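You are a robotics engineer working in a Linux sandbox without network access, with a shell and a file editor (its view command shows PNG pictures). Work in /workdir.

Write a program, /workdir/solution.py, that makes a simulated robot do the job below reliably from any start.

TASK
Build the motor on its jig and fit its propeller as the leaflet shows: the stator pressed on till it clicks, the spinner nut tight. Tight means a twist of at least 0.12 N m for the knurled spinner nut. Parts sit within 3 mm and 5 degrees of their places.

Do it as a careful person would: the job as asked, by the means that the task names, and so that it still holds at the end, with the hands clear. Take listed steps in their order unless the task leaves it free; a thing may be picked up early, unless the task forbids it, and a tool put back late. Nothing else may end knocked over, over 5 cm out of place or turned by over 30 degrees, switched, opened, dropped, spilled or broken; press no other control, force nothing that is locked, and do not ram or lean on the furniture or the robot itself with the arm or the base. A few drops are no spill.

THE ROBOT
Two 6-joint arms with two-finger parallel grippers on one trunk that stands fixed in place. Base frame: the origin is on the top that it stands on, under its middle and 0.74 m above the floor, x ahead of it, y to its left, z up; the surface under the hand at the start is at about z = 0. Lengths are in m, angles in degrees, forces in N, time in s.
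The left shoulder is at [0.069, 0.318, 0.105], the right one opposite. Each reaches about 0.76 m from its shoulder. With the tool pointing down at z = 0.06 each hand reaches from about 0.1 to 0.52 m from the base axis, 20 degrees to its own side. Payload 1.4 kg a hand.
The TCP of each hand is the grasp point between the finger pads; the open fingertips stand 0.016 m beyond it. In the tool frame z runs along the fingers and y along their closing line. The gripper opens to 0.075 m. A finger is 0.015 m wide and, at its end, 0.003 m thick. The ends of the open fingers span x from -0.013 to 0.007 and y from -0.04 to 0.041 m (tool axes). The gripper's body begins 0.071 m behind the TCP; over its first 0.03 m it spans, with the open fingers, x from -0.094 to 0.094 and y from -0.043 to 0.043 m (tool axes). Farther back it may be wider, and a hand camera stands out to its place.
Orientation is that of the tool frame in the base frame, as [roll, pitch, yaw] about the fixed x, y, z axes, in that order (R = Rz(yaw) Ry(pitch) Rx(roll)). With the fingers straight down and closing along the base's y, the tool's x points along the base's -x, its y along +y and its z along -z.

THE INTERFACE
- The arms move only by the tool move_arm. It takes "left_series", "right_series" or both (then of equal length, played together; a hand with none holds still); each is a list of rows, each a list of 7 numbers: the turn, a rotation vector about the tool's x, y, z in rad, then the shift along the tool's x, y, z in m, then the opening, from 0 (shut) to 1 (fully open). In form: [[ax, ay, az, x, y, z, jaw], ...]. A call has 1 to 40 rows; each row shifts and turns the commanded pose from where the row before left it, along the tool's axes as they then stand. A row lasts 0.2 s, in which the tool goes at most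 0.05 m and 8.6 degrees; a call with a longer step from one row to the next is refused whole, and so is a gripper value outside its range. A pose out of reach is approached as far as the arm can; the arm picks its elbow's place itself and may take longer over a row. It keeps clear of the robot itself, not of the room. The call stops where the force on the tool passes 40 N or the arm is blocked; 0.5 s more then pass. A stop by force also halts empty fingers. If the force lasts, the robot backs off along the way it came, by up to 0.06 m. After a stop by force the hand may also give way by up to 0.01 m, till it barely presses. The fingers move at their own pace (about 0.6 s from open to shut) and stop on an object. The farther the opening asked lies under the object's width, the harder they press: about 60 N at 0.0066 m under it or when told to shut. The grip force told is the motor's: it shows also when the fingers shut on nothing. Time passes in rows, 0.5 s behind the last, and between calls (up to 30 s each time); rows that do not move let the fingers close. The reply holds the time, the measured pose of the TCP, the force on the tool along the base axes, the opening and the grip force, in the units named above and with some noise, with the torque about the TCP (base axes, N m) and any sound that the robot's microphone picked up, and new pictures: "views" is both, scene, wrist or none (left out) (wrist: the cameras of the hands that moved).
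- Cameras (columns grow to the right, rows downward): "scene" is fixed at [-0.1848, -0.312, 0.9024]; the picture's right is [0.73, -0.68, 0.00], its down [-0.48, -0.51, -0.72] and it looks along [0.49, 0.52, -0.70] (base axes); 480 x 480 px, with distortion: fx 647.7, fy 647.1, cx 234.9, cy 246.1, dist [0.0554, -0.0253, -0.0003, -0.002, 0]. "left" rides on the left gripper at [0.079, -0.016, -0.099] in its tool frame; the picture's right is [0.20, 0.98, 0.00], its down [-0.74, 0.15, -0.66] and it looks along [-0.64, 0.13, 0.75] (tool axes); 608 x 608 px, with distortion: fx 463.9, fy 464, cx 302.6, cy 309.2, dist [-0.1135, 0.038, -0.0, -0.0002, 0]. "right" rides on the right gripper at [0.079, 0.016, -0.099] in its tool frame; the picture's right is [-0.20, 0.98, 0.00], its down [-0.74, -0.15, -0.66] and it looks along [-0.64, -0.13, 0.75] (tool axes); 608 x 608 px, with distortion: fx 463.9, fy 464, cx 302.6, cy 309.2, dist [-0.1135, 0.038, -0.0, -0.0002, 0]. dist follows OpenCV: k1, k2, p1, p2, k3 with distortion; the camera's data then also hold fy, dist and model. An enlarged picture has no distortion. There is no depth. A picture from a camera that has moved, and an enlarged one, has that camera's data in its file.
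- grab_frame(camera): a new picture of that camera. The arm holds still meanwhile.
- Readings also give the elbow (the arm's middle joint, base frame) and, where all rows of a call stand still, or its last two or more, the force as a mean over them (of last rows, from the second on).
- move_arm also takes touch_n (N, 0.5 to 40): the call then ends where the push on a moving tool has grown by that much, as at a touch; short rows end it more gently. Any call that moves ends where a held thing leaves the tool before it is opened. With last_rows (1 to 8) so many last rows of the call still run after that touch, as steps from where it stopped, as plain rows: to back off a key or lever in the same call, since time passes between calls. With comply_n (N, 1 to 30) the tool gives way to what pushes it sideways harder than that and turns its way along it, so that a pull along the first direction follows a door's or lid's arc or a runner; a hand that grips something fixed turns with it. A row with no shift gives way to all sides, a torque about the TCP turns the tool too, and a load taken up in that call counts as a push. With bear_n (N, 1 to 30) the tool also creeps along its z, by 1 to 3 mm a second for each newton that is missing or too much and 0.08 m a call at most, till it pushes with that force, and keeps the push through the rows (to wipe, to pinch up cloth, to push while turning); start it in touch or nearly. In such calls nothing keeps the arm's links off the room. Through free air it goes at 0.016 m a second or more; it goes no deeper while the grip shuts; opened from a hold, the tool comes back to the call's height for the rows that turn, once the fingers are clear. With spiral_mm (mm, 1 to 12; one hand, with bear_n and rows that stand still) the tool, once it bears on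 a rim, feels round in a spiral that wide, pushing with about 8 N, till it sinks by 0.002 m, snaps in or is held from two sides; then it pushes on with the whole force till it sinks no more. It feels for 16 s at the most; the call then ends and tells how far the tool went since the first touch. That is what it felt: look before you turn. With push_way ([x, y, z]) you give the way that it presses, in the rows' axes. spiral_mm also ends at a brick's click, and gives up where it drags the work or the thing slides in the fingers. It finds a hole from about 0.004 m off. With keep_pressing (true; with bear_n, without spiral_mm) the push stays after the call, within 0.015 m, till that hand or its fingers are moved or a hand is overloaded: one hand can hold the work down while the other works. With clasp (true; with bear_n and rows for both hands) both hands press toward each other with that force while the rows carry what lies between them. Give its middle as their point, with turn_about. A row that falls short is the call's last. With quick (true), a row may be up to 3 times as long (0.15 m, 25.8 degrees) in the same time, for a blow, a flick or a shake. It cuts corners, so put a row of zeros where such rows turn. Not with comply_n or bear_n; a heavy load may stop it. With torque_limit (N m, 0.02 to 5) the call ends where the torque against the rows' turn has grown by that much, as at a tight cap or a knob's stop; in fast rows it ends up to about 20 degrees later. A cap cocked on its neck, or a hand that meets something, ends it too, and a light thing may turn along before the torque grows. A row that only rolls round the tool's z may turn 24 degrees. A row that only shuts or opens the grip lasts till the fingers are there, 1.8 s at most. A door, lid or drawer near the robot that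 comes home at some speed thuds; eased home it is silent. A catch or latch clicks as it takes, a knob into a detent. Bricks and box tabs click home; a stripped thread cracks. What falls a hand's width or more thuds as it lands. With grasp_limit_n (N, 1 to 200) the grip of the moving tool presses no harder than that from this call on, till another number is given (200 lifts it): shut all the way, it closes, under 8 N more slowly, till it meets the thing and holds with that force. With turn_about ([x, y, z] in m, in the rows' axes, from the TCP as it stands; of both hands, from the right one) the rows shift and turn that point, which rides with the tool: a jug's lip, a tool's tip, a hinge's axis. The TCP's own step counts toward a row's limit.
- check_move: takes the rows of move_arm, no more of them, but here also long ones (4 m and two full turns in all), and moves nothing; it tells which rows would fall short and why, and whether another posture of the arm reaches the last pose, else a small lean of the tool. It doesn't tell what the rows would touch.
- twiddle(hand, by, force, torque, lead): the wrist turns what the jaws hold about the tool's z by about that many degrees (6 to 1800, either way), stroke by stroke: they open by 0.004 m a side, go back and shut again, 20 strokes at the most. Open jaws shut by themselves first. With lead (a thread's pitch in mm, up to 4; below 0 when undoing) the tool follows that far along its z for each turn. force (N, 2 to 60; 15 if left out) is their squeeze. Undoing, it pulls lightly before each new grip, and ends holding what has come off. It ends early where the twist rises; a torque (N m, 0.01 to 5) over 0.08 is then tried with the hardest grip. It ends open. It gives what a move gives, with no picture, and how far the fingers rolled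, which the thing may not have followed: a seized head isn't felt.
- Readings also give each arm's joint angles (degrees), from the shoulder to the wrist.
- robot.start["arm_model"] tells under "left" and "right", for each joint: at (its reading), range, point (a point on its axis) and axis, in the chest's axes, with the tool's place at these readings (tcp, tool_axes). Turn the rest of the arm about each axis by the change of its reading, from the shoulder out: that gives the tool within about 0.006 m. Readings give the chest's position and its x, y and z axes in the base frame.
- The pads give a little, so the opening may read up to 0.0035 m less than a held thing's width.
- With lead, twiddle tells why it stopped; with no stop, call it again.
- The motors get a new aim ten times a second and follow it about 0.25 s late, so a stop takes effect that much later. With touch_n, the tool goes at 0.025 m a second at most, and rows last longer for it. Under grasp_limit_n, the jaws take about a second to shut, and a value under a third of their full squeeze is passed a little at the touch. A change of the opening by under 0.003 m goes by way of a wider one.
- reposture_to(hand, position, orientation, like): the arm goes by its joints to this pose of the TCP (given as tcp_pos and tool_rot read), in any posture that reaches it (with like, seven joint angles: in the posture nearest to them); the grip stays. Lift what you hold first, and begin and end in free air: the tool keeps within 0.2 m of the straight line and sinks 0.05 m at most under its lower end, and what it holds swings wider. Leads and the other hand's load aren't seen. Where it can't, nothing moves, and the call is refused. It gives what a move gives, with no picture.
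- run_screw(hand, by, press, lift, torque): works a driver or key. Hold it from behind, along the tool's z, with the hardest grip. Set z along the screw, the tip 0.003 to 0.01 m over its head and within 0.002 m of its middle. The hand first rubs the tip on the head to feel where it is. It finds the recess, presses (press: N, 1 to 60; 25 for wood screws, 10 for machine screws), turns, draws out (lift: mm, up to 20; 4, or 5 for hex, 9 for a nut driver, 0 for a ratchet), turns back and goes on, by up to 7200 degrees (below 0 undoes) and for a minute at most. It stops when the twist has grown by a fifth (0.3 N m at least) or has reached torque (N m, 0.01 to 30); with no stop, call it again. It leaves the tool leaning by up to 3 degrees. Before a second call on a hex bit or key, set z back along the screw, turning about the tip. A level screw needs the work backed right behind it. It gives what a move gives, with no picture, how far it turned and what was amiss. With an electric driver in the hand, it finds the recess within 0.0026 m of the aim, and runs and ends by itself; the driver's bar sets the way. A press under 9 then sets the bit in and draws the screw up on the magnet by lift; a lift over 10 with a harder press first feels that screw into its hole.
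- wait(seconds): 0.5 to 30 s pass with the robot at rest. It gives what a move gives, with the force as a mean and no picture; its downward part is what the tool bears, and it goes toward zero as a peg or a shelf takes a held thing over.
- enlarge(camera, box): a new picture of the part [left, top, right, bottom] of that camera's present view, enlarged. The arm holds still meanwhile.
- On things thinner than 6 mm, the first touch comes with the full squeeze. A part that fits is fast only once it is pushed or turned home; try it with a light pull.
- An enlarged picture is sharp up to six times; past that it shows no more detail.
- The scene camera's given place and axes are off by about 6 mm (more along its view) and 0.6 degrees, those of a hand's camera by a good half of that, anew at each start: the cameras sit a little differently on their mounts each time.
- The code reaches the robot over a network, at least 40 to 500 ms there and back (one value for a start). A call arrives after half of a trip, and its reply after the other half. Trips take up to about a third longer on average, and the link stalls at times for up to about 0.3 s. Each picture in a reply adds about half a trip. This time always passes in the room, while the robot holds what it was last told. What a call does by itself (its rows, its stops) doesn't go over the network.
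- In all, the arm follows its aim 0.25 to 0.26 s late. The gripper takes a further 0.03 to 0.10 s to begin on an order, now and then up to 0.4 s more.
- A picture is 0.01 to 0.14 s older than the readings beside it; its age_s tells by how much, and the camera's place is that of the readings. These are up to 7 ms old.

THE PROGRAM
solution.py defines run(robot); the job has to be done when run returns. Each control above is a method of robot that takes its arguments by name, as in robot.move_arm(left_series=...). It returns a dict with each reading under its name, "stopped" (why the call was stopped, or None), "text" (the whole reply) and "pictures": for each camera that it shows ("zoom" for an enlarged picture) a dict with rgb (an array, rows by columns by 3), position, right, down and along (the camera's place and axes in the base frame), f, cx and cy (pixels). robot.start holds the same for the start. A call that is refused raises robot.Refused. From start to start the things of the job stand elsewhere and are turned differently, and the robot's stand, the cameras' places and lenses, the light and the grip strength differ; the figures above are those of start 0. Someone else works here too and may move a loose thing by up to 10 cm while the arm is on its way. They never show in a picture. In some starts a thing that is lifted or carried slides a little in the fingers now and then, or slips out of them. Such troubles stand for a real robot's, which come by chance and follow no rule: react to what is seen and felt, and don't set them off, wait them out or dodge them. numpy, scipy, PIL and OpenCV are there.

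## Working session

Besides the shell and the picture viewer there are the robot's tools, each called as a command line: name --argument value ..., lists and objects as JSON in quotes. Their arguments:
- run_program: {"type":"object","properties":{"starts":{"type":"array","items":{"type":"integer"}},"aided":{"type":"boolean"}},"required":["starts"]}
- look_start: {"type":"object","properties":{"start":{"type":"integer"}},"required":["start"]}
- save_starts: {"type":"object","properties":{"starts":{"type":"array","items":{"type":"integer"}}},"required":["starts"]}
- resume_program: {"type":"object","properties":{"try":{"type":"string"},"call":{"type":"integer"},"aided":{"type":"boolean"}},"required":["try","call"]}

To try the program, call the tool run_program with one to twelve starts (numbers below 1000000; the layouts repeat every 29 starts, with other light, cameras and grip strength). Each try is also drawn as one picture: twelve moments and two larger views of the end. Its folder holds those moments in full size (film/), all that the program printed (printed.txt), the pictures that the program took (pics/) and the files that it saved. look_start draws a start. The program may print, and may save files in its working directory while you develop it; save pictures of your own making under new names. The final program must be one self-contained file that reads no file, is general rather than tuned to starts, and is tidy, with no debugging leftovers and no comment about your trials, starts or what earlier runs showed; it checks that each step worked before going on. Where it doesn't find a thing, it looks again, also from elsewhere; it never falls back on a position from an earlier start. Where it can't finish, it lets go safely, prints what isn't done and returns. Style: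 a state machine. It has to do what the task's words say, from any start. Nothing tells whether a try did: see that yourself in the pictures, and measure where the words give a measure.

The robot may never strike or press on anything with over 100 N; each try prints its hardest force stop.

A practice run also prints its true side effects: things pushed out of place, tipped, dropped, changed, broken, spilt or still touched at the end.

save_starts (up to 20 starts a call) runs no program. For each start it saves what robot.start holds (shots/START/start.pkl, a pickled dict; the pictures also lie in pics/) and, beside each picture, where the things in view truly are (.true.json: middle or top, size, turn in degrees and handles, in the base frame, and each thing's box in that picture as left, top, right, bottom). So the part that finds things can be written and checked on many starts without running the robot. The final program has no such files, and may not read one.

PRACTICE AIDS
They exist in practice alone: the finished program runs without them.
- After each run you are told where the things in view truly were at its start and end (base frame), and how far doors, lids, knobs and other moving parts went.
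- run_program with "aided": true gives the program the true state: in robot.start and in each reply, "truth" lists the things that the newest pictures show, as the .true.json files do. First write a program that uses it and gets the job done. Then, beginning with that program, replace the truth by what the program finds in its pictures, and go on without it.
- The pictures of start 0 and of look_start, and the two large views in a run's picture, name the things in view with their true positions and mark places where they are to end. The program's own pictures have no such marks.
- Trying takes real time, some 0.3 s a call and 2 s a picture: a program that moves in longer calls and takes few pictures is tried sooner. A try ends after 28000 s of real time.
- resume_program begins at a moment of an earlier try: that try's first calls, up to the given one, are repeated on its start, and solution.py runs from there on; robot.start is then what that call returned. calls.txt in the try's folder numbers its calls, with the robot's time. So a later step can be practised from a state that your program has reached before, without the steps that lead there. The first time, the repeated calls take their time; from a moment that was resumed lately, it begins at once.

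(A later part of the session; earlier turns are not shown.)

```bash
cd /workdir && ls -la src && wc -l src/*.py xg.py && cat mk.sh && cat src/a_geom.py
```

```text
total 120
drwxr-xr-x  2 agent agent  4096 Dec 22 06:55 .
drwxr-xr-x 10 agent agent  4096 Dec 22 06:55 ..
-rw-r--r--  1 agent agent  5066 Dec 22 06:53 a_geom.py
-rw-r--r--  1 agent agent 22718 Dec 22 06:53 b_vision.py
-rw-r--r--  1 agent agent 11042 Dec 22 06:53 c_shapes.py
-rw-r--r--  1 agent agent 11071 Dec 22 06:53 d_arm.py
-rw-r--r--  1 agent agent  7822 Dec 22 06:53 e_bench.py
-rw-r--r--  1 agent agent 14154 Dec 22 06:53 f_plan.py
-rw-r--r--  1 agent agent 31455 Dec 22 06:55 g_job.py
   147 src/a_geom.py
   431 src/b_vision.py
   211 src/c_shapes.py
   243 src/d_arm.py
   155 src/e_bench.py
   239 src/f_plan.py
   645 src/g_job.py
    61 xg.py
  2132 total
#!/bin/bash
cd /workdir; cat src/[a-g]_*.py "$@" > solution.py; python3 -m py_compile solution.py; python3 -m pyflakes solution.py 2>/dev/null | head; wc -l solution.py
from enum import Enum, auto
from functools import cached_property, lru_cache
from itertools import product

import cv2
import numpy as np
from scipy.optimize import least_squares
from scipy.spatial import ConvexHull
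from scipy.spatial.transform import Rotation

MM = 1e-3
DEG = np.pi / 180
UP = np.array([0.0, 0.0, 1.0])


# ---------------------------------------------------------------- rigid poses

def pose(position=(0, 0, 0), rotation=None):
    out = np.eye(4)
    out[:3, 3] = position
    if rotation is not None:
        out[:3, :3] = rotation
    return out


def spin(vector):
    return cv2.Rodrigues(np.asarray(vector, float))[0]


def spin_vector(rotation):
    return Rotation.from_matrix(rotation).as_rotvec()


def upright(x, y, z, yaw=0.0):
    return pose((x, y, z), spin(UP * yaw))


def inverse(frame):
    return pose(-frame[:3, :3].T @ frame[:3, 3], frame[:3, :3].T)


def carry(frame, points):
    return np.asarray(points, float) @ frame[:3, :3].T + frame[:3, 3]


def shifted(frame, offset):
    return pose(frame[:3, 3] + offset, frame[:3, :3])


def unit(vector):
    return vector / (np.linalg.norm(vector, axis=-1, keepdims=True) + 1e-12)


def turn_between(a, b):
    axis = np.cross(a, b)
    return spin(unit(axis) * np.arctan2(np.linalg.norm(axis), np.dot(a, b)))


def wrap(angle, period=2 * np.pi):
    return (angle + period / 2) % period - period / 2


def heading(frame):
    return np.arctan2(frame[1, 0], frame[0, 0])


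def tilt_of(frame):
    return np.arccos(np.clip(frame[2, 2], -1, 1))


def apart(a, b):
    """The distance between points as seen from above."""
    return np.linalg.norm(a[..., :2] - b[..., :2], axis=-1)


def level_way(angle):
    return np.array([np.cos(angle), np.sin(angle), 0.0])


def swung(frame, centre, turn):
    """The frame, turned about a point by a rotation vector."""
    return pose(centre, spin(turn)) @ shifted(frame, -centre)


def distance_to_line(points, start, end):
    along = np.clip((points - start) @ (end - start) / ((end - start) @ (end - start)), 0, 1)
    return np.linalg.norm(points - start - along[:, None] * (end - start), axis=1)


def fingers_down(yaw, lean=0.0):
    """Tool axes with the camera facing along yaw and the fingers leaning that way."""
    return spin(UP * yaw) @ spin((0, -lean, 0)) @ np.diag([-1.0, 1.0, -1.0])


# ---------------------------------------------------------------- kinematics

UPPER_ARM, FOREARM, FOREARM_BEND = 0.264, 0.25224, 13.76 * DEG
SHOULDER_OUT, WRIST_LINK, HAND_LENGTH, FINGER_OFFSET = 0.02, 0.074, 0.1663, 0.044
JOINT_LOW = np.array([-148, -88, 2, -88, -88, -118]) * DEG
JOINT_HIGH = np.array([148, 118, 150, 88, 88, 118]) * DEG


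def to_polar(base, tool):
    """Azimuth, radius and height of the wrist about the arm's base; pitch, swing and roll."""
    x, z = tool[:3, 0], tool[:3, 2]
    wrist = tool[:3, 3] - FINGER_OFFSET * x - HAND_LENGTH * z - base
    azimuth = np.arctan2(wrist[1], wrist[0])
    out = np.array([np.cos(azimuth), np.sin(azimuth), 0.0])
    swing = np.arcsin(np.clip(z[1] * out[0] - z[0] * out[1], -1, 1))
    pitch = np.arctan2(z @ out, z[2]) % (2 * np.pi)
    rest = np.cos(pitch) * out - np.sin(pitch) * UP
    roll = np.arctan2(np.linalg.det([z, rest, x]), x @ rest)
    return np.array([azimuth, np.hypot(wrist[0], wrist[1]), wrist[2], pitch, swing, roll])


def from_polar(base, polar):
    azimuth, radius, height, pitch, swing, roll = polar
    axes = spin(UP * azimuth) @ spin((0, pitch, 0)) @ spin((-swing, 0, 0)) @ spin(UP * roll)
    wrist = base + (radius * np.cos(azimuth), radius * np.sin(azimuth), height)
    return pose(wrist + FINGER_OFFSET * axes[:, 0] + HAND_LENGTH * axes[:, 2], axes)


def polar_joints(polar):
    """Joint angles of a polar pose, and how much farther the arm could stretch."""
    azimuth, radius, height, pitch, swing, roll = polar
    out = radius - SHOULDER_OUT - WRIST_LINK * np.sin(pitch)
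    up = height - WRIST_LINK * np.cos(pitch)
    span = np.hypot(out, up)
    bend = np.arccos(np.clip((span ** 2 - UPPER_ARM ** 2 - FOREARM ** 2) / (2 * UPPER_ARM * FOREARM), -1, 1))
    shoulder = np.arctan2(out, up) - np.arctan2(FOREARM * np.sin(bend), UPPER_ARM + FOREARM * np.cos(bend))
    elbow = bend + FOREARM_BEND
    return np.array([azimuth, shoulder, elbow, pitch - shoulder - elbow, swing, roll]), UPPER_ARM + FOREARM - span


def joints_polar(joints):
    azimuth, shoulder, elbow, wrist, swing, roll = joints
    forearm, pitch = shoulder + elbow - FOREARM_BEND, shoulder + elbow + wrist
    radius = SHOULDER_OUT + UPPER_ARM * np.sin(shoulder) + FOREARM * np.sin(forearm) + WRIST_LINK * np.sin(pitch)
    height = UPPER_ARM * np.cos(shoulder) + FOREARM * np.cos(forearm) + WRIST_LINK * np.cos(pitch)
    return np.array([azimuth, radius, height, pitch, swing, roll])


def polar_slack(polar):
    """Room to the nearest limit, counted in degrees or in millimetres of stretch."""
    joints, stretch = polar_joints(polar + (0, 0, 0.012, 0, 0, 0))
    return min(np.min(joints - JOINT_LOW) / DEG, np.min(JOINT_HIGH - joints) / DEG, stretch / MM)
```

```bash
cd /workdir && cat src/b_vision.py
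```

```text
# ---------------------------------------------------------------- pictures

CHANNELS = np.float32([[0.0, 0.0, 0.0], [1 / 3, 1 / 3, 1 / 3], [1.0, -1.0, 0.0], [0.5, 0.5, -1.0]])
ANY, LIGHT, WARM, YELLOW = 0, 1, 2, 3
BOTH, NEAR, FAR = 0, 1, -1
BINS = 16

# Ranges of redness, blueness and brightness, as logarithms and compared with the bench's mat.
PAINTS = dict(
    mat=((-0.09, 0.09), (-0.05, 0.05), (-0.8, 0.55)),
    cream=((0.17, 0.42), (-0.16, 0.0), (-0.45, 0.9)),
    backdrop=((-0.09, 0.42), (-0.16, 0.05), (-0.6, 0.9)),
    steel=((0.11, 0.34), (-0.01, 0.12), (-1.0, 0.7)),
    black=((0.11, 0.38), (-0.04, 0.13), (-2.2, -0.4)),
    teal=((-1.2, -0.14), (-0.06, 0.14), (-1.6, 0.1)),
    seal=((0.38, 1.2), (-0.1, 0.08), (-1.3, 0.2)),
    red=((0.9, 2.6), (-0.3, 0.12), (-1.7, 0.1)),
    brass=((0.15, 0.58), (-1.2, -0.16), (-1.2, 0.4)),
    copper=((0.45, 1.3), (-0.9, -0.12), (-1.4, 0.2)))


class View:
    """A picture with its lens, placed by frame in whatever frame the caller works in."""

    def __init__(self, picture, frame=None):
        self.rgb = np.asarray(picture['rgb'])
        self.size = self.rgb.shape[0]
        self.focal = np.array([picture['f'], picture.get('fy', picture['f'])], float)
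        self.centre = np.array([picture['cx'], picture['cy']], float) - 0.5
        self.dist = np.asarray(picture.get('dist', np.zeros(5)), float)
        if frame is None:
            axes = np.stack([picture['right'], picture['down'], picture['along']], axis=1)
            frame = pose(picture['position'], Rotation.from_matrix(axes).as_matrix())
        self.frame = frame
        self.smooth = cv2.GaussianBlur(self.rgb.astype(np.float32), (0, 0), 0.9)
        self.maps, self.paints = {}, {}

    @property
    def eye(self):
        return self.frame[:3, 3]

    def project(self, points):
        local = (points - self.eye) @ self.frame[:3, :3]
        flat = np.clip(local[..., :2] / np.maximum(local[..., 2:], 1e-3), -3, 3)
        if self.dist.any():
            k1, k2, p1, p2 = self.dist[:4]
            x, y = flat[..., :1], flat[..., 1:]
            r2 = np.minimum(x * x + y * y, 1.2)
            flat = flat * (1 + r2 * (k1 + k2 * r2) + 2 * p1 * y + 2 * p2 * x) + r2 * np.array([p2, p1])
        return flat * self.focal + self.centre

    def rays(self, pixels):
        flat = (np.asarray(pixels, float) - self.centre) / self.focal
        flat = cv2.undistortPoints(flat.reshape(-1, 1, 2), np.eye(3), self.dist).reshape(flat.shape)
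        return np.concatenate([flat, np.ones(flat.shape[:-1] + (1,))], -1) @ self.frame[:3, :3].T

    def on_plane(self, pixels, height):
        rays = self.rays(pixels)
        return self.eye + rays * ((height - self.eye[2]) / np.minimum(rays[..., 2:], -1e-3))

    def scale(self, point):
        """Pixels per metre at that point."""
        return self.focal[0] / max((point - self.eye) @ self.frame[:3, 2], 0.02)

    def shows(self, pixels, margin=2):
        return np.all((pixels >= margin) & (pixels <= self.size - 1 - margin), axis=-1)

    def colours(self, pixels):
        grid = np.float32(pixels).reshape(-1, pixels.shape[-2], 2)
        out = cv2.remap(self.smooth, grid, None, cv2.INTER_LINEAR, borderMode=cv2.BORDER_REPLICATE)
        return out.reshape(pixels.shape[:-1] + (3,))

    def paint(self, name):
        """Which pixels have that paint."""
        if not self.paints:
            level = np.log(self.smooth + 8)
            tones = np.dstack([level[..., 0] - level[..., 1], level[..., 2] - level[..., 1], level.mean(2)])
            sample = tones[::4, ::4].reshape(-1, 3)
            sample = sample[(sample[:, 0] < -0.13) & (sample[:, 2] > 3.8)]
            mat = np.median(sample, axis=0) if len(sample) > 500 else np.full(3, 9.0)
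            for paint, ranges in PAINTS.items():
                self.paints[paint] = cv2.inRange(tones, *(mat + np.transpose(ranges))) > 0
        return self.paints[name]

    def in_plain_sight(self, screens, border=8):
        """Which pixels look past the screens, with a border of so many pixels."""
        ticks = np.arange(self.size // 4) * 4 + 1.5
        far = self.eye + self.rays(np.dstack(np.meshgrid(ticks, ticks)).reshape(-1, 2))
        hidden = np.uint8(hidden_by(screens, far, self.eye)).reshape(len(ticks), -1)
        hidden = cv2.dilate(hidden, np.ones((2 * (border // 4) + 1,) * 2, np.uint8))
        return cv2.resize(hidden, (self.size, self.size), interpolation=cv2.INTER_NEAREST) == 0

    def sample(self, mask, pixels):
        cells = np.clip(np.rint(pixels).astype(int), 0, self.size - 1)
        return mask[cells[..., 1], cells[..., 0]] & self.shows(pixels)

    def edge_maps(self, shrink):
        """For each channel and direction, how clearly an edge runs through each pixel."""
        if shrink not in self.maps:
            size = self.size // shrink
            small = cv2.resize(self.smooth[:size * shrink, :size * shrink], (size, size), interpolation=cv2.INTER_AREA)
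            level = cv2.blur(small.mean(2), (5, 5)) + 25
            gx, gy = (cv2.Sobel(small, cv2.CV_32F, *way, scale=0.25) / level[..., None] for way in ((1, 0), (0, 1)))
            maps = np.zeros((len(CHANNELS), BINS, size, size), np.uint8)
            for k in range(BINS // 2):
                c, s = np.cos(2 * np.pi * k / BINS), np.sin(2 * np.pi * k / BINS)
                across, along = np.float32(c) * gx + np.float32(s) * gy, np.float32(c) * gy - np.float32(s) * gx
                for channel in range(len(CHANNELS)):
                    step, slant = response(across, channel), np.abs(response(along, channel))
                    for index, signed in ((k, step), (k + BINS // 2, step if channel == ANY else -step)):
                        clear = np.maximum(signed - 1.5 * slant, 0)
                        maps[channel, index] = 255 * clear / (clear + 0.05)
            self.maps[shrink] = maps
        return self.maps[shrink]


def response(change, channel):
    if channel == ANY:
        return np.sqrt(np.einsum('...i,...i->...', change, change) / 2)
    return change @ CHANNELS[channel]


# ---------------------------------------------------------------- shapes

class Barrel:
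    """An upright solid or hollow cylinder that hides what lies behind it."""

    def __init__(self, outer, bottom, top, inner=0.0, at=(0.0, 0.0)):
        self.outer, self.bottom, self.top, self.inner = outer * MM, bottom * MM, top * MM, inner * MM
        self.at = np.array([*at, 0.0]) * MM

    def hides(self, points, eye):
        start, way = points - self.at, eye - points
        rise = np.where(np.abs(way[:, 2]) < 1e-9, 1e-9, way[:, 2])
        cuts = np.sort([(self.bottom - start[:, 2]) / rise, (self.top - start[:, 2]) / rise], axis=0)
        first, last = np.maximum(cuts[0], 0), np.minimum(cuts[1], 1)
        start, way = start[:, :2], way[:, :2]
        nearest = np.clip(-(start * way).sum(1) / ((way * way).sum(1) + 1e-12), first, last)
        radii = [np.linalg.norm(start + way * t[:, None], axis=1) for t in (nearest, first, last)]
        return (last > first) & (radii[0] < self.outer) & (np.maximum(radii[1], radii[2]) > self.inner)

    def gap(self, points):
        """About how far each point is from it; below zero inside."""
        aside = np.hypot(points[..., 0] - self.at[0], points[..., 1] - self.at[1]) - self.outer
        return np.maximum(aside, points[..., 2] - self.top)


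class Hull:
    """A convex solid that hides what lies behind it."""

    def __init__(self, corners):
        self.planes = np.unique(np.round(ConvexHull(np.asarray(corners, float) * MM).equations, 7), axis=0)

    def hides(self, points, eye):
        height = points @ self.planes[:, :3].T + self.planes[:, 3]
        rate = (eye - points) @ self.planes[:, :3].T
        cut = -height / np.where(np.abs(rate) < 1e-12, 1e-12, rate)
        return np.where(rate < 0, cut, 0).max(1).clip(0) < np.where(rate >= 0, cut, 1).min(1).clip(None, 1)

    def gap(self, points):
        return (points @ self.planes[:, :3].T + self.planes[:, 3]).max(-1)


class Raised:
    """The solids of a shape, raised by some millimetres."""

    def __init__(self, shape, lift):
        self.shape, self.lift = shape, UP * lift * MM

    def hides(self, points, eye):
        return self.shape.hides(points - self.lift, eye - self.lift)


def block(xs, ys, zs):
    return Hull([(x, y, z) for x in xs for y in ys for z in zs])


def ring(radius, height, count, phase=0):
    angle = phase * DEG + np.arange(count) * 2 * np.pi / count
    return np.stack([radius * np.cos(angle), radius * np.sin(angle), height + 0 * angle], axis=1)


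class Shape:
    """The edges, solids and coloured faces of a thing. It is built in millimetres.

    An edge's channel names what is stronger on its inner side; below zero, on its outer side.
    An edge marked NEAR or FAR counts only where its outer side faces toward or away from the eye.
    """

    def __init__(self, pitch, symmetry=0.0):
        self.pitch, self.symmetry = pitch, symmetry
        self.edges, self.flanks, self.solids, self.faces = [], [], [], []

    def edge(self, points, tangents, outward, channel, weight, side=BOTH):
        rows = np.broadcast_arrays(points * MM, tangents, outward, np.array([[channel, weight, side]]))
        self.edges.append(np.concatenate(rows, axis=1))
        return self

    def circle(self, radius, height, channel=ANY, at=(0.0, 0.0), arc=(0, 360), weight=1.0, side=BOTH):
        span = (arc[1] - arc[0]) * DEG
        count = int(max(radius * span / self.pitch, 2 * span))
        angle = arc[0] * DEG + span * (np.arange(count) + 0.5) / count
        outward = np.stack([np.cos(angle), np.sin(angle), 0 * angle], axis=1)
        return self.edge(outward * radius + (*at, height), np.cross(UP, outward), outward, channel, weight, side)

    def line(self, start, end, channel=ANY, outward=None, weight=1.0, side=BOTH):
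        start, end = np.array(start, float), np.array(end, float)
        count = int(max(np.linalg.norm(end - start) / self.pitch, 2))
        points = start + (end - start) * ((np.arange(count) + 0.5) / count)[:, None]
        tangent = unit(end - start)
        outward = np.cross(tangent, UP) if outward is None else outward
        return self.edge(points, tangent, outward, channel, weight, side)

    def outline(self, corners, height, channel=ANY, weight=1.0, side=BOTH):
        for start, end in zip(corners, [*corners[1:], corners[0]]):
            self.line((*start, height), (*end, height), channel, weight=weight, side=side)
        return self

    def flank(self, low, high, channel=ANY, at=(0.0, 0.0), weight=1.0):
        """The two sides of a cone or cylinder between two (radius, height) pairs."""
        self.flanks.append((np.array([low, high]) * MM, np.array([*at, 0.0]) * MM, channel, weight))
        return self

    def solid(self, *solids):
        self.solids += solids
        return self

    def band(self, paint, share, radius, height):
        """At least that share of a circle about its axis has the paint."""
        self.faces.append((paint, share, ring(radius, height, 10) * MM, False))
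        return self

    def patches(self, paint, share, points):
        """At least that share of the points, which turn with the thing, have the paint."""
        self.faces.append((paint, share, np.array(points) * MM, True))
        return self

    def include(self, other, lift):
        """Take over the edges and solids of another shape, raised by lift."""
        self.edges += [rows + np.eye(12)[2] * lift * MM for rows in other.edges]
        self.flanks += [(ends + (0, lift * MM), *rest) for ends, *rest in other.flanks]
        return self.solid(Raised(other, lift))

    @cached_property
    def radius(self):
        return max(np.hypot(rows[:, 0], rows[:, 1]).max() for rows in self.edges)

    @cached_property
    def turns(self):
        """Turns about its axis that make it look different."""
        step = min(4 * MM / self.radius, 6 * DEG)
        return np.linspace(0, self.symmetry * DEG, max(int(self.symmetry * DEG / step), 1), endpoint=False)

    def hides(self, points, eye):
        hidden = np.zeros(len(points), bool)
        for solid in self.solids:
            hidden |= solid.hides(points, eye)
        return hidden

    def edges_from(self, eye):
        """Rows of point, tangent, outward way, channel and weight, with the flanks as seen from eye."""
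        rows = list(self.edges)
        for ((r0, z0), (r1, z1)), at, channel, weight in self.flanks:
            offset = eye - at
            apart = (r0 + (r1 - r0) * (offset[2] - z0) / (z1 - z0)) / max(np.hypot(offset[0], offset[1]), 1e-6)
            if abs(apart) < 0.95:
                count = int(max((z1 - z0) / MM / self.pitch, 2))
                along = ((np.arange(count) + 0.5) / count)[:, None]
                for angle in np.arctan2(offset[1], offset[0]) + np.arccos(apart) * np.array([-1, 1]):
                    outward = np.array([np.cos(angle), np.sin(angle), 0.0])
                    start, end = at + outward * r0 + UP * z0, at + outward * r1 + UP * z1
                    parts = start + (end - start) * along, unit(end - start), outward, np.array([channel, weight, BOTH])
                    rows.append(np.concatenate(np.broadcast_arrays(*parts), axis=1))
        rows = np.concatenate(rows)
        return rows[rows[:, 11] * (unit(eye - rows[:, :3]) * rows[:, 6:9]).sum(1) >= 0]


def hidden_by(screens, points, eye):
    """Which points are out of sight behind the (shape, frame) pairs."""
    hidden = np.zeros(len(points), bool)
    for shape, frame in screens:
        back = inverse(frame)
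        hidden |= shape.hides(carry(back, points), carry(back, eye))
    return hidden


class Trace:
    """The edge points of a shape that a view should show, and how they lie in the picture."""

    def __init__(self, view, shape, frame, screens=(), margin=3):
        rows = shape.edges_from(carry(inverse(frame), view.eye))
        points = carry(frame, rows[:, :3])
        pixels = view.project(points)
        lifted = points + 0.4 * MM * unit(view.eye - points)
        facing = ~hidden_by([(shape, frame)], lifted, view.eye)
        keep = facing & view.shows(pixels, margin) & ~hidden_by(screens, lifted, view.eye)
        self.share = rows[keep, 10].sum() / max(rows[facing, 10].sum(), 1e-6)
        rows, self.points, self.pixels = rows[keep], points[keep], pixels[keep]
        self.local, self.channel, self.weight = rows[:, :3], rows[:, 9].astype(int), rows[:, 10]
        self.along = unit(view.project(self.points + 1e-5 * rows[:, 3:6] @ frame[:3, :3].T) - self.pixels)
        outward = view.project(self.points + 1e-5 * rows[:, 6:9] @ frame[:3, :3].T) - self.pixels
        normal = self.along[:, ::-1] * (1, -1)
        flip = ((normal * outward).sum(1) > 0) == (self.channel >= 0)
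        self.normal = np.where(flip[:, None], -normal, normal)
        self.channel = np.abs(self.channel)

    def search(self, view, reach):
        """Offset in pixels along each normal to the likeliest edge within reach, and its clearness."""
        stride = max(1.0, reach / 10)
        steps = np.arange(-np.ceil(reach / stride) - 2, np.ceil(reach / stride) + 3) * stride
        line = self.pixels[:, None] + self.normal[:, None] * steps[None, :, None]
        profile = sum(view.colours(line + side * self.along[:, None]) for side in (-1.5, 0, 1.5)) / 3
        change = (profile[:, 2:] - profile[:, :-2]) / (profile.mean((1, 2)) + 25)[:, None, None]
        strength = np.zeros(change.shape[:2])
        for channel in np.unique(self.channel):
            strength[self.channel == channel] = response(change[self.channel == channel], channel)
        before, middle, after = strength[:, :-2], strength[:, 1:-1], strength[:, 2:]
        peak = (middle >= before) & (middle > after) & (middle > 0.012)
        offsets = steps[2:-2] + stride * 0.5 * (after - before) / np.maximum(2 * middle - before - after, 1e-6)
        clear = np.where(peak, middle / (np.abs(middle) + 0.05), 0)
        best = (clear * np.exp(-0.5 * (np.clip(offsets / reach, -9, 9) / 0.7) ** 2)).argmax(1)
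        rows = np.arange(len(best))
        return np.where(peak[rows, best], offsets[rows, best], 0), clear[rows, best]


def scan(view, shape, frames, offsets, screens=(), grain=1.0 * MM, count=1):
    """Try each frame at each offset against the picture's edges; gives the best few that lie apart."""
    shrink = int(np.clip(round(grain * view.scale(frames[0][:3, 3])), 1, 16))
    maps, table = view.edge_maps(shrink), np.zeros((len(frames), len(offsets)))
    for row, frame in zip(table, frames):
        trace = Trace(view, shape, frame, screens, margin=-20)
        if len(trace.points) < 12:
            continue
        pick = np.unique(np.linspace(0, len(trace.points) - 1, 140).astype(int))
        way = np.round(np.arctan2(trace.normal[pick, 1], trace.normal[pick, 0]) * BINS / (2 * np.pi)).astype(int) % BINS
        pixels = view.project(np.float32(trace.points[pick][None] + offsets[:, None]))
        cells = np.clip(((pixels + 0.5) / shrink).astype(int), 0, maps.shape[-1] - 1)
        found = maps[trace.channel[pick], way, cells[..., 1], cells[..., 0]] * view.shows(pixels)
        row[:] = found @ trace.weight[pick] / (255 * trace.weight[pick].sum())
    best, spots = [], view.project(frames[0][:3, 3] + offsets)
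    for _ in range(count):
        row, column = np.unravel_index(table.argmax(), table.shape)
        best.append(shifted(frames[row], offsets[column]))
        table[row, np.linalg.norm(spots - spots[column], axis=1) < 1.6 * shrink] = 0
    return best


def lattice(reach, step, heights=(0.0,)):
    ticks = np.arange(-np.ceil(reach / step), np.ceil(reach / step) + 1) * step
    return np.array([(x, y, z) for x in ticks for y in ticks for z in heights if np.hypot(x, y) <= reach + step])


def nudged(frame, step):
    return pose(frame[:3, 3] + step[:3], spin(step[3:]) @ frame[:3, :3])


def fit(views, shape, frame, slack, screens=(), reach=1.5 * MM, prior=None):
    """Move frame till the shape's edges lie on the pictures' edges.

    slack is how far it is expected to differ from prior: three shifts and three turns.
    Gives the frame, how well its visible edges were found (0 to 1), and the share that is visible.
    """
    prior = frame if prior is None else prior
    stiffness = 1 / np.asarray(slack, float) ** 2
    support = share = 0.0
    for shrink in (1.0, 1.0, 0.7, 0.5, 0.35, 0.25, 0.2):
        rows = []
        for view in views:
            trace = Trace(view, shape, frame, screens)
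            if len(trace.points) >= 8:
                span = max(reach * shrink * view.scale(frame[:3, 3]), 2.5)
                offsets, clear = trace.search(view, span)
                rows.append((view, trace, trace.pixels + trace.normal * offsets[:, None], clear, span))
        if not rows:
            return frame, 0.0, 0.0
        for _ in range(3):
            drift = np.concatenate([frame[:3, 3] - prior[:3, 3], spin_vector(frame[:3, :3] @ prior[:3, :3].T)])
            normal, pull, found = np.diag(stiffness), -stiffness * drift, []
            for view, trace, targets, clear, span in rows:
                points = carry(frame, trace.local)
                pixels = view.project(points)
                miss = ((targets - pixels) * trace.normal).sum(1)
                slope = ((view.project(points + 1e-5 * np.eye(3)[:, None]) - pixels) * trace.normal).sum(2).T / 1e-5
                slope = np.concatenate([slope, np.cross(points - frame[:3, 3], slope)], axis=1)
                weight = trace.weight * clear / (1 + (miss / (0.3 * span)) ** 2) ** 2
                weight = weight * min(1.0, 60 / len(miss)) / (0.25 * span) ** 2
                normal, pull = normal + (slope.T * weight) @ slope, pull + (slope.T * weight) @ miss
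                close = np.exp(-0.5 * (miss / max(0.15 * MM * view.scale(frame[:3, 3]), 0.8)) ** 2)
                found.append(np.average(close * np.minimum(2 * clear, 1), weights=trace.weight))
            frame = nudged(frame, np.linalg.solve(normal, pull))
        support, share = float(np.mean(found)), max(row[1].share for row in rows)
    return frame, support, share


def locate(view, shape, guesses, spread, slack, screens=()):
    """Search for the shape within spread of the guessed frames, then fit it."""
    origin = guesses[0][:3, 3]
    grain = float(np.clip(shape.radius / 25, spread / 16, max(spread / 16, 1.5 * MM)))
    rung = grain * np.linalg.norm(view.eye - origin) / shape.radius
    depths = np.outer(np.arange(-round(slack[2] / rung), round(slack[2] / rung) + 1) * rung, unit(view.eye - origin))
    offsets = (lattice(spread, grain)[None] + depths[:, None]).reshape(-1, 3)
    starts = scan(view, shape, guesses, offsets, screens, grain, count=3)
    return max((fit([view], shape, start, slack, screens, 1.5 * grain) for start in starts), key=lambda found: found[1])


def spot(view, shape, level, plain, farthest, count=3):
    """Frames on that level where the plain part of the picture has the shape's paints, the likeliest first."""
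    paint, _, points, _ = shape.faces[0]
    stride, top = 2 if shape.radius < 0.03 else 3, UP * points[0, 2]
    busy = cv2.blur(np.float32(view.paint(paint) & plain), (31, 31)) > 0.015
    if not busy[::stride, ::stride].any():
        return []
    origins = view.on_plane(np.argwhere(busy[::stride, ::stride])[:, ::-1] * stride, level + top[2]) - top
    origins = origins[np.linalg.norm(origins - view.eye, axis=1) < farthest]
    yaws, scores, turned_yet = np.zeros(len(origins)), np.zeros(len(origins)), False
    for paint, least, points, turning in shape.faces:
        if turning and not turned_yet:
            yaws, turned_yet = np.tile(shape.turns, len(origins)), True
            origins, scores = np.repeat(origins, len(shape.turns), axis=0), np.repeat(scores, len(shape.turns))
        flat = np.exp(1j * yaws)[:, None] * (points[:, 0] + 1j * points[:, 1])
        pixels = view.project(origins[:, None] + np.dstack([flat.real, flat.imag, 0 * flat.real + points[:, 2]]))
        share = view.sample(view.paint(paint) & plain, pixels).sum(1) / np.maximum(view.sample(plain, pixels).sum(1), 0.7 * len(points))
        origins, yaws, scores = (values[share >= least] for values in (origins, yaws, scores + share))
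    found = []
    while len(origins) and len(found) < count:
        apart = np.linalg.norm(origins - origins[scores.argmax()], axis=1)
        best = (apart < 0.004) & (scores > scores.max() - 0.05)
        found.append(upright(*origins[best].mean(0), yaws[scores.argmax()]))
        origins, yaws, scores = (values[apart > min(shape.radius, 0.03) + 0.005] for values in (origins, yaws, scores))
    return found
```

```bash
cd /workdir && cat src/c_shapes.py
```

```text
# ---------------------------------------------------------------- the gripper

def fingertips():
    """The outline of the fully open fingertips, in the tool's frame."""
    shape = Shape(0.4)
    for side in (-1, 1):
        inward = np.array([0.0, -side, 0.0])
        for start, end, outward, weight in (
                ((4.25, 0.0, 14.7), (-4.05, 0.0, 14.7), inward, 2),
                ((-7.05, 0.0, 13.06), (-20.98, 0.05, -2.3), inward, 1),
                ((5.57, 3.18, 12.7), (5.5, 6.06, -3.3), -inward, 1),
                ((5.05, 0.15, 14.7), (5.05, 0.75, 14.7), UP, 5),
                ((5.25, 1.3, 15.2), (5.25, 1.9, 15.2), UP, 5)):
            ends = [(x, side * (37.5 + y), z) for x, y, z in (start, end)]
            shape.line(*ends, -LIGHT, outward, weight)
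    return shape


@lru_cache(maxsize=None)
def gripper(opening):
    """What the fingers, so many millimetres apart, and the palm hide from the hand's camera."""
    shape = Shape(1.0).solid(block((-100, 30), (-100, 100), (-110, -64)))
    tip = [(6, -0.3, 15.8), (-6, -0.3, 15.8), (6, 3.5, 15.8), (-6, 3.5, 15.8)]
    knee = [(7.5, -0.3, -12), (-29, -0.3, -12), (7.5, 8.5, -12), (-29, 8.5, -12)]
    root = [(13, 0, -66), (-64, 0, -66), (13, 30, -66), (-64, 30, -66)]
    for side in (-1, 1):
        for corners in (tip + knee, knee + root):
            shape.solid(Hull([(x, side * (opening / 2 + y), z) for x, y, z in corners]))
    return shape


@lru_cache(maxsize=None)
def hand_sections(opening):
    """Points on the fingertips, fingers, palm, camera and gripper body, in the tool's frame."""
    def fingers(*layers):
        return [(x, side * (opening / 2 + y), z) for z, back, front, thickness in layers
                for x in np.linspace(back, front, 3) for y in (0, thickness) for side in (-1, 1)]

    sections = (fingers((16, -6, 6, 3.5), (2, -17, 7, 6), (-12, -29, 7.5, 8.5)),
                fingers((-12, -29, 7.5, 8.5), (-32, -55, 9, 12), (-52, -92, 10, 16), (-66, -94, 10, 16)),
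                product((-90, -44, 2), (-45, 0, 45), (-68, -88)),
                product((20, 65, 94), (-30, 30), (-85, -113)),
                np.vstack([ring(32, z, 6) - (44, 0, 0) for z in (-90, -130, -166)]))
    return [np.array(list(points)) * MM for points in sections]


WRIST_HOUSING = np.array(list(product((-155, -85), (-30, 30), (-125, -195)))) * MM


# ---------------------------------------------------------------- the parts, each with z = 0 at its underside

def turned(angle, x, y, z):
    c, s = np.cos(angle * DEG), np.sin(angle * DEG)
    return c * x - s * y, s * x + c * y, z


def square(half):
    return [(half, -half), (half, half), (-half, half), (-half, -half)]


def jig_shape():
    shape = Shape(2.5, 90).outline(square(59.7), 6.6, -LIGHT, side=FAR).flank((42, 10), (42, 32), YELLOW)
    shape.circle(42.0, 34.0, YELLOW, side=FAR).circle(42.1, 34.6, LIGHT, side=NEAR, weight=0.5)
    shape.circle(42.0, 8.0, LIGHT, side=NEAR)
    for at in square(49.5):
        shape.circle(3.86, 8.4, LIGHT, at)
    for angle in range(0, 360, 90):
        shape.flank((2.1, 36), (2.1, 41), -YELLOW, turned(angle, 33, 0, 0)[:2])
    shape.band('cream', 0.8, 22, 35).band('cream', 0.8, 37, 35).band('black', 0.35, 53, 7).band('mat', 0.3, 95, 0)
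    shape.patches('black', 0.55, [*ring(62, 7, 4, 45), *ring(66, 7, 4, 33), *ring(66, 7, 4, 57)])
    return shape.solid(Barrel(41.5, 8, 33.5), block((-59, 59), (-59, 59), (0, 7)))


def foot_shape(rim=ANY, holes=True):
    shape = Shape(1.5, 90).circle(12.47, 27.65).circle(9.71, 27.05).flank((12.47, 14), (12.47, 26))
    shape.circle(14.5, 11.1, side=FAR).flank((14.5, 5), (14.5, 9))
    for angle in range(0, 360, 90):
        hole = turned(angle, 33, 0, 0)[:2]
        if holes:
            shape.circle(2.32, 4, ANY, hole, weight=2)
        shape.circle(6.35, 4, rim, hole, (angle - 85, angle + 85)).circle(21.94, 4, rim, arc=(angle + 22, angle + 68))
        shape.line(turned(angle, 22, -6.5, 4), turned(angle, 33, -6.5, 4), rim)
        shape.line(turned(angle, 33, 6.5, 4), turned(angle, 22, 6.5, 4), rim)
    shape.band('steel', 0.7, 18, 4).band('mat', 0.5, 46, 0)
    shape.patches('steel', 0.7, ring(27, 4, 4)).patches('mat', 0.5, ring(33, 0, 4, 45))
    shape.solid(block((-38, 38), (-6, 6), (0, 3.6)), block((-6, 6), (-38, 38), (0, 3.6)))
    return shape.solid(Barrel(12.1, 0, 27.4, 10.2), Barrel(14.1, 0, 10.8, 10.2), Barrel(21.5, 0, 3.6))


def seat_shape():
    """The jig with the foot on it."""
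    return jig_shape().include(foot_shape(-YELLOW, holes=False), 35)


def bearing_shape():
    shape = Shape(0.6).circle(7.94, 5.85, WARM).circle(5.37, 5.85, -WARM)
    shape.circle(9.14, 6.25, side=FAR).circle(9.42, 0.58, side=NEAR).flank((9.42, 0.6), (9.42, 5.4))
    return shape.band('seal', 0.5, 6.7, 6).band('mat', 0.2, 32, -5).solid(Barrel(9.2, 0, 5.6, 3.8))


def spacer_shape():
    shape = Shape(0.6).circle(9.39, 7.61, YELLOW, side=FAR).circle(9.39, 0.3, YELLOW, side=NEAR)
    shape.circle(6.49, 7.61, side=NEAR).flank((9.29, 0.6), (9.29, 7.3), YELLOW)
    return shape.band('brass', 0.5, 7.8, 8).band('backdrop', 0.5, 16, 4).band('mat', 0.2, 32, -5).solid(Barrel(9.1, 0, 7.4, 6.7))


def stator_shape():
    shape = Shape(1.0, 30).circle(14.75, 14, weight=0.5).circle(12.85, 13.95).circle(12.85, 0.45, side=FAR)
    for angle in range(0, 360, 30):
        shape.line(turned(angle, 22.3, -4, 12.26), turned(angle, 22.3, 4, 12.26), side=NEAR)
        shape.line(turned(angle, 20.5, -3, 13.75), turned(angle, 20.5, 3, 13.75), WARM)
        shape.line(turned(angle, 14.95, 2.5, 13.75), turned(angle, 14.95, -2.5, 13.75), WARM)
    shape.band('copper', 0.5, 17.8, 14).band('mat', 0.3, 32, 0)
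    return shape.solid(Barrel(20.0, 0, 13.5, 13.2), Barrel(21.9, 1, 12, 13.2))


def bell_shape():
    shape = Shape(1.5, 60).circle(27, 31, side=FAR).circle(27, 19.4, side=NEAR).flank((27, 4), (27, 30))
    shape.circle(11.06, 34.8).flank((3.1, 37), (3.1, 53), WARM, weight=2)
    for angle in range(0, 360, 60):
        shape.circle(4.94, 31, ANY, turned(angle, 17.6, 0, 0)[:2])
    shape.band('teal', 0.7, 24.5, 31).band('mat', 0.2, 40, 0)
    return shape.solid(Barrel(26.6, 3, 30.5), Barrel(10.6, 30, 34.4), Barrel(2.6, 33, 54))


# Along a blade: distance from the hub's middle, half the chord, and rise of the high edge.
BLADE = ((14, 5.9, 3.5), (48, 12.4, 4.0), (80, 10.7, 2.5), (107, 7.9, 1.26), (118, 6.2, 0.9), (127, 2.0, 0.3))


def blade_edges():
    return [[(end * side * half, end * out, 5 - side * rise) for out, half, rise in BLADE] for end in (-1, 1) for side in (-1, 1)]


def hub_shape():
    """The propeller, as it is measured from close by."""
    shape = Shape(0.6).circle(11.2, 9.9, side=NEAR).circle(3.4, 9.6)
    for arc in ((-45, 45), (135, 225)):
        shape.circle(11.2, 9.7, -LIGHT, arc=arc, side=FAR).circle(11.0, 0.0, -LIGHT, arc=arc, side=NEAR)
    return shape.solid(Barrel(10.7, 0, 9.5, 3.7))


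def propeller_shape():
    shape, edges = Shape(2.5, 180).include(hub_shape(), 0), np.array(blade_edges())
    for edge in edges:
        for start, end in zip(edge, edge[1:-1]):
            shape.line(start, end, -LIGHT if abs(end[1]) < 110 else ANY, np.array([np.sign(end[0]), 0.0, 0.0]))
    for end in (-1, 1):
        shape.line((-7, end * 107, 5), (7, end * 107, 5), -LIGHT, np.array([0.0, end, 0.0]), weight=3)
    shape.band('black', 0.7, 7.5, 10).band('mat', 0.3, 55, -10)
    shape.patches('black', 0.85, [(0, y, 5) for y in (-95, -75, -50, -25, 25, 50, 75, 95)])
    shape.patches('mat', 0.5, list(product((-22, 22), (-95, -60, 60, 95), (5,))))
    return shape.patches('cream', 0.0, [(0, y, 5) for y in (-120, -112, 112, 120)])


def blades_shape():
    """What the propeller hides."""
    edges = np.array(blade_edges())
    return hub_shape().solid(*(Hull(blade[:, k:k + 2].reshape(-1, 3) * (1.15, 1, 1))
                               for blade in (edges[:2], edges[2:]) for k in range(len(BLADE) - 1)))


def washer_shape():
    shape = Shape(0.6).circle(10.98, 4.65, WARM, side=FAR).circle(10.98, 0.37, WARM, side=NEAR)
    shape.circle(3.23, 4.65, side=NEAR).flank((10.9, 0.6), (10.9, 4.4), WARM)
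    return shape.band('red', 0.7, 7, 5).band('mat', 0.2, 32, -5).solid(Barrel(10.6, 0, 4.5, 3.7))


def nut_shape():
    shape = Shape(0.8).circle(11, 12, side=NEAR).circle(11, 0.0, side=NEAR).flank((11, 1), (11, 11))
    shape.flank((11, 12), (9.14, 17)).flank((9.14, 17), (7.2, 21.5)).circle(2.0, 26.3)
    shape.band('steel', 0.7, 6, 12).band('mat', 0.75, 24, 8).band('mat', 0.6, 32, 8)
    return shape.solid(Barrel(10.5, 0, 11.5), Barrel(8.5, 11, 17), Barrel(6, 17, 21))


class Kind:
    """A kind of part. It is described in millimetres and degrees.

    level: about where its underside lies before it is used.
    width, tips: what the fingers span, and how far over its underside they end.
    mouth, catch: the height of its underside as it meets the motor, and how much lower it is surely on its way.
    lean: how far the hand may lean while fitting it.
    shape, outline, cover: how it looks from close by and from afar, and what it hides.
    """

    def __init__(self, name, shape, radius, height, level=0, width=0, tips=0, mouth=0, catch=0, lean=0,
                 clear=0.5, outline=None, cover=None):
        self.name, self.shape, self.outline, self.cover = name, shape, outline or shape, cover or shape
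        self.radius, self.height, self.level = radius * MM, height * MM, level * MM
        self.width, self.tips, self.mouth, self.catch = width * MM, tips * MM, mouth * MM, catch * MM
        self.lean, self.clear = lean * DEG, clear
        self.skin = np.vstack([ring(radius, 0, 6), ring(radius, height, 6)]) * MM


JIG = Kind('jig', jig_shape(), 70, 43, clear=0.4)
SEAT = Kind('jig with the foot', seat_shape(), 56, 63, clear=0.3)
FOOT = Kind('motor foot', foot_shape(), 39.5, 28, width=25, tips=16, mouth=43, catch=3, lean=15)
BEARING = Kind('bearing', bearing_shape(), 9.5, 6, level=10, width=19, tips=2.8, mouth=63, catch=1, lean=9)
SPACER = Kind('brass spacer', spacer_shape(), 9.5, 8, level=10, width=19, tips=4, mouth=63, catch=1.3, lean=9)
STATOR = Kind('stator', stator_shape(), 23, 14, width=45, tips=3, mouth=62.5, catch=1.5, lean=12)
BELL = Kind('rotor bell', bell_shape(), 27, 54.5, width=54, tips=17, mouth=63, catch=8, lean=15, clear=0.42)
PROPELLER = Kind('propeller', hub_shape(), 11, 10, level=12, width=22, tips=3, mouth=91.5, catch=3, lean=18,
                 outline=propeller_shape(), cover=blades_shape())
WASHER = Kind('red washer', washer_shape(), 11, 5, level=10, width=22, tips=1.5, mouth=91.5, catch=3, lean=12)
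NUT = Kind('spinner nut', nut_shape(), 11, 26, width=22, tips=6, mouth=91.5, lean=12)
PROPELLER.skin = np.vstack([PROPELLER.skin, np.reshape(blade_edges(), (-1, 3)) * MM])
RINGS = (BEARING, SPACER, WASHER)

# The leaflet's steps, each with the height of the part's underside when it is home.
STEPS = ((FOOT, 0.035), (BEARING, 0.043), (SPACER, 0.049), (BEARING, 0.057), (STATOR, 0.046),
         (BELL, 0.037), (PROPELLER, 0.072), (WASHER, 0.082), (NUT, 0.087))
```

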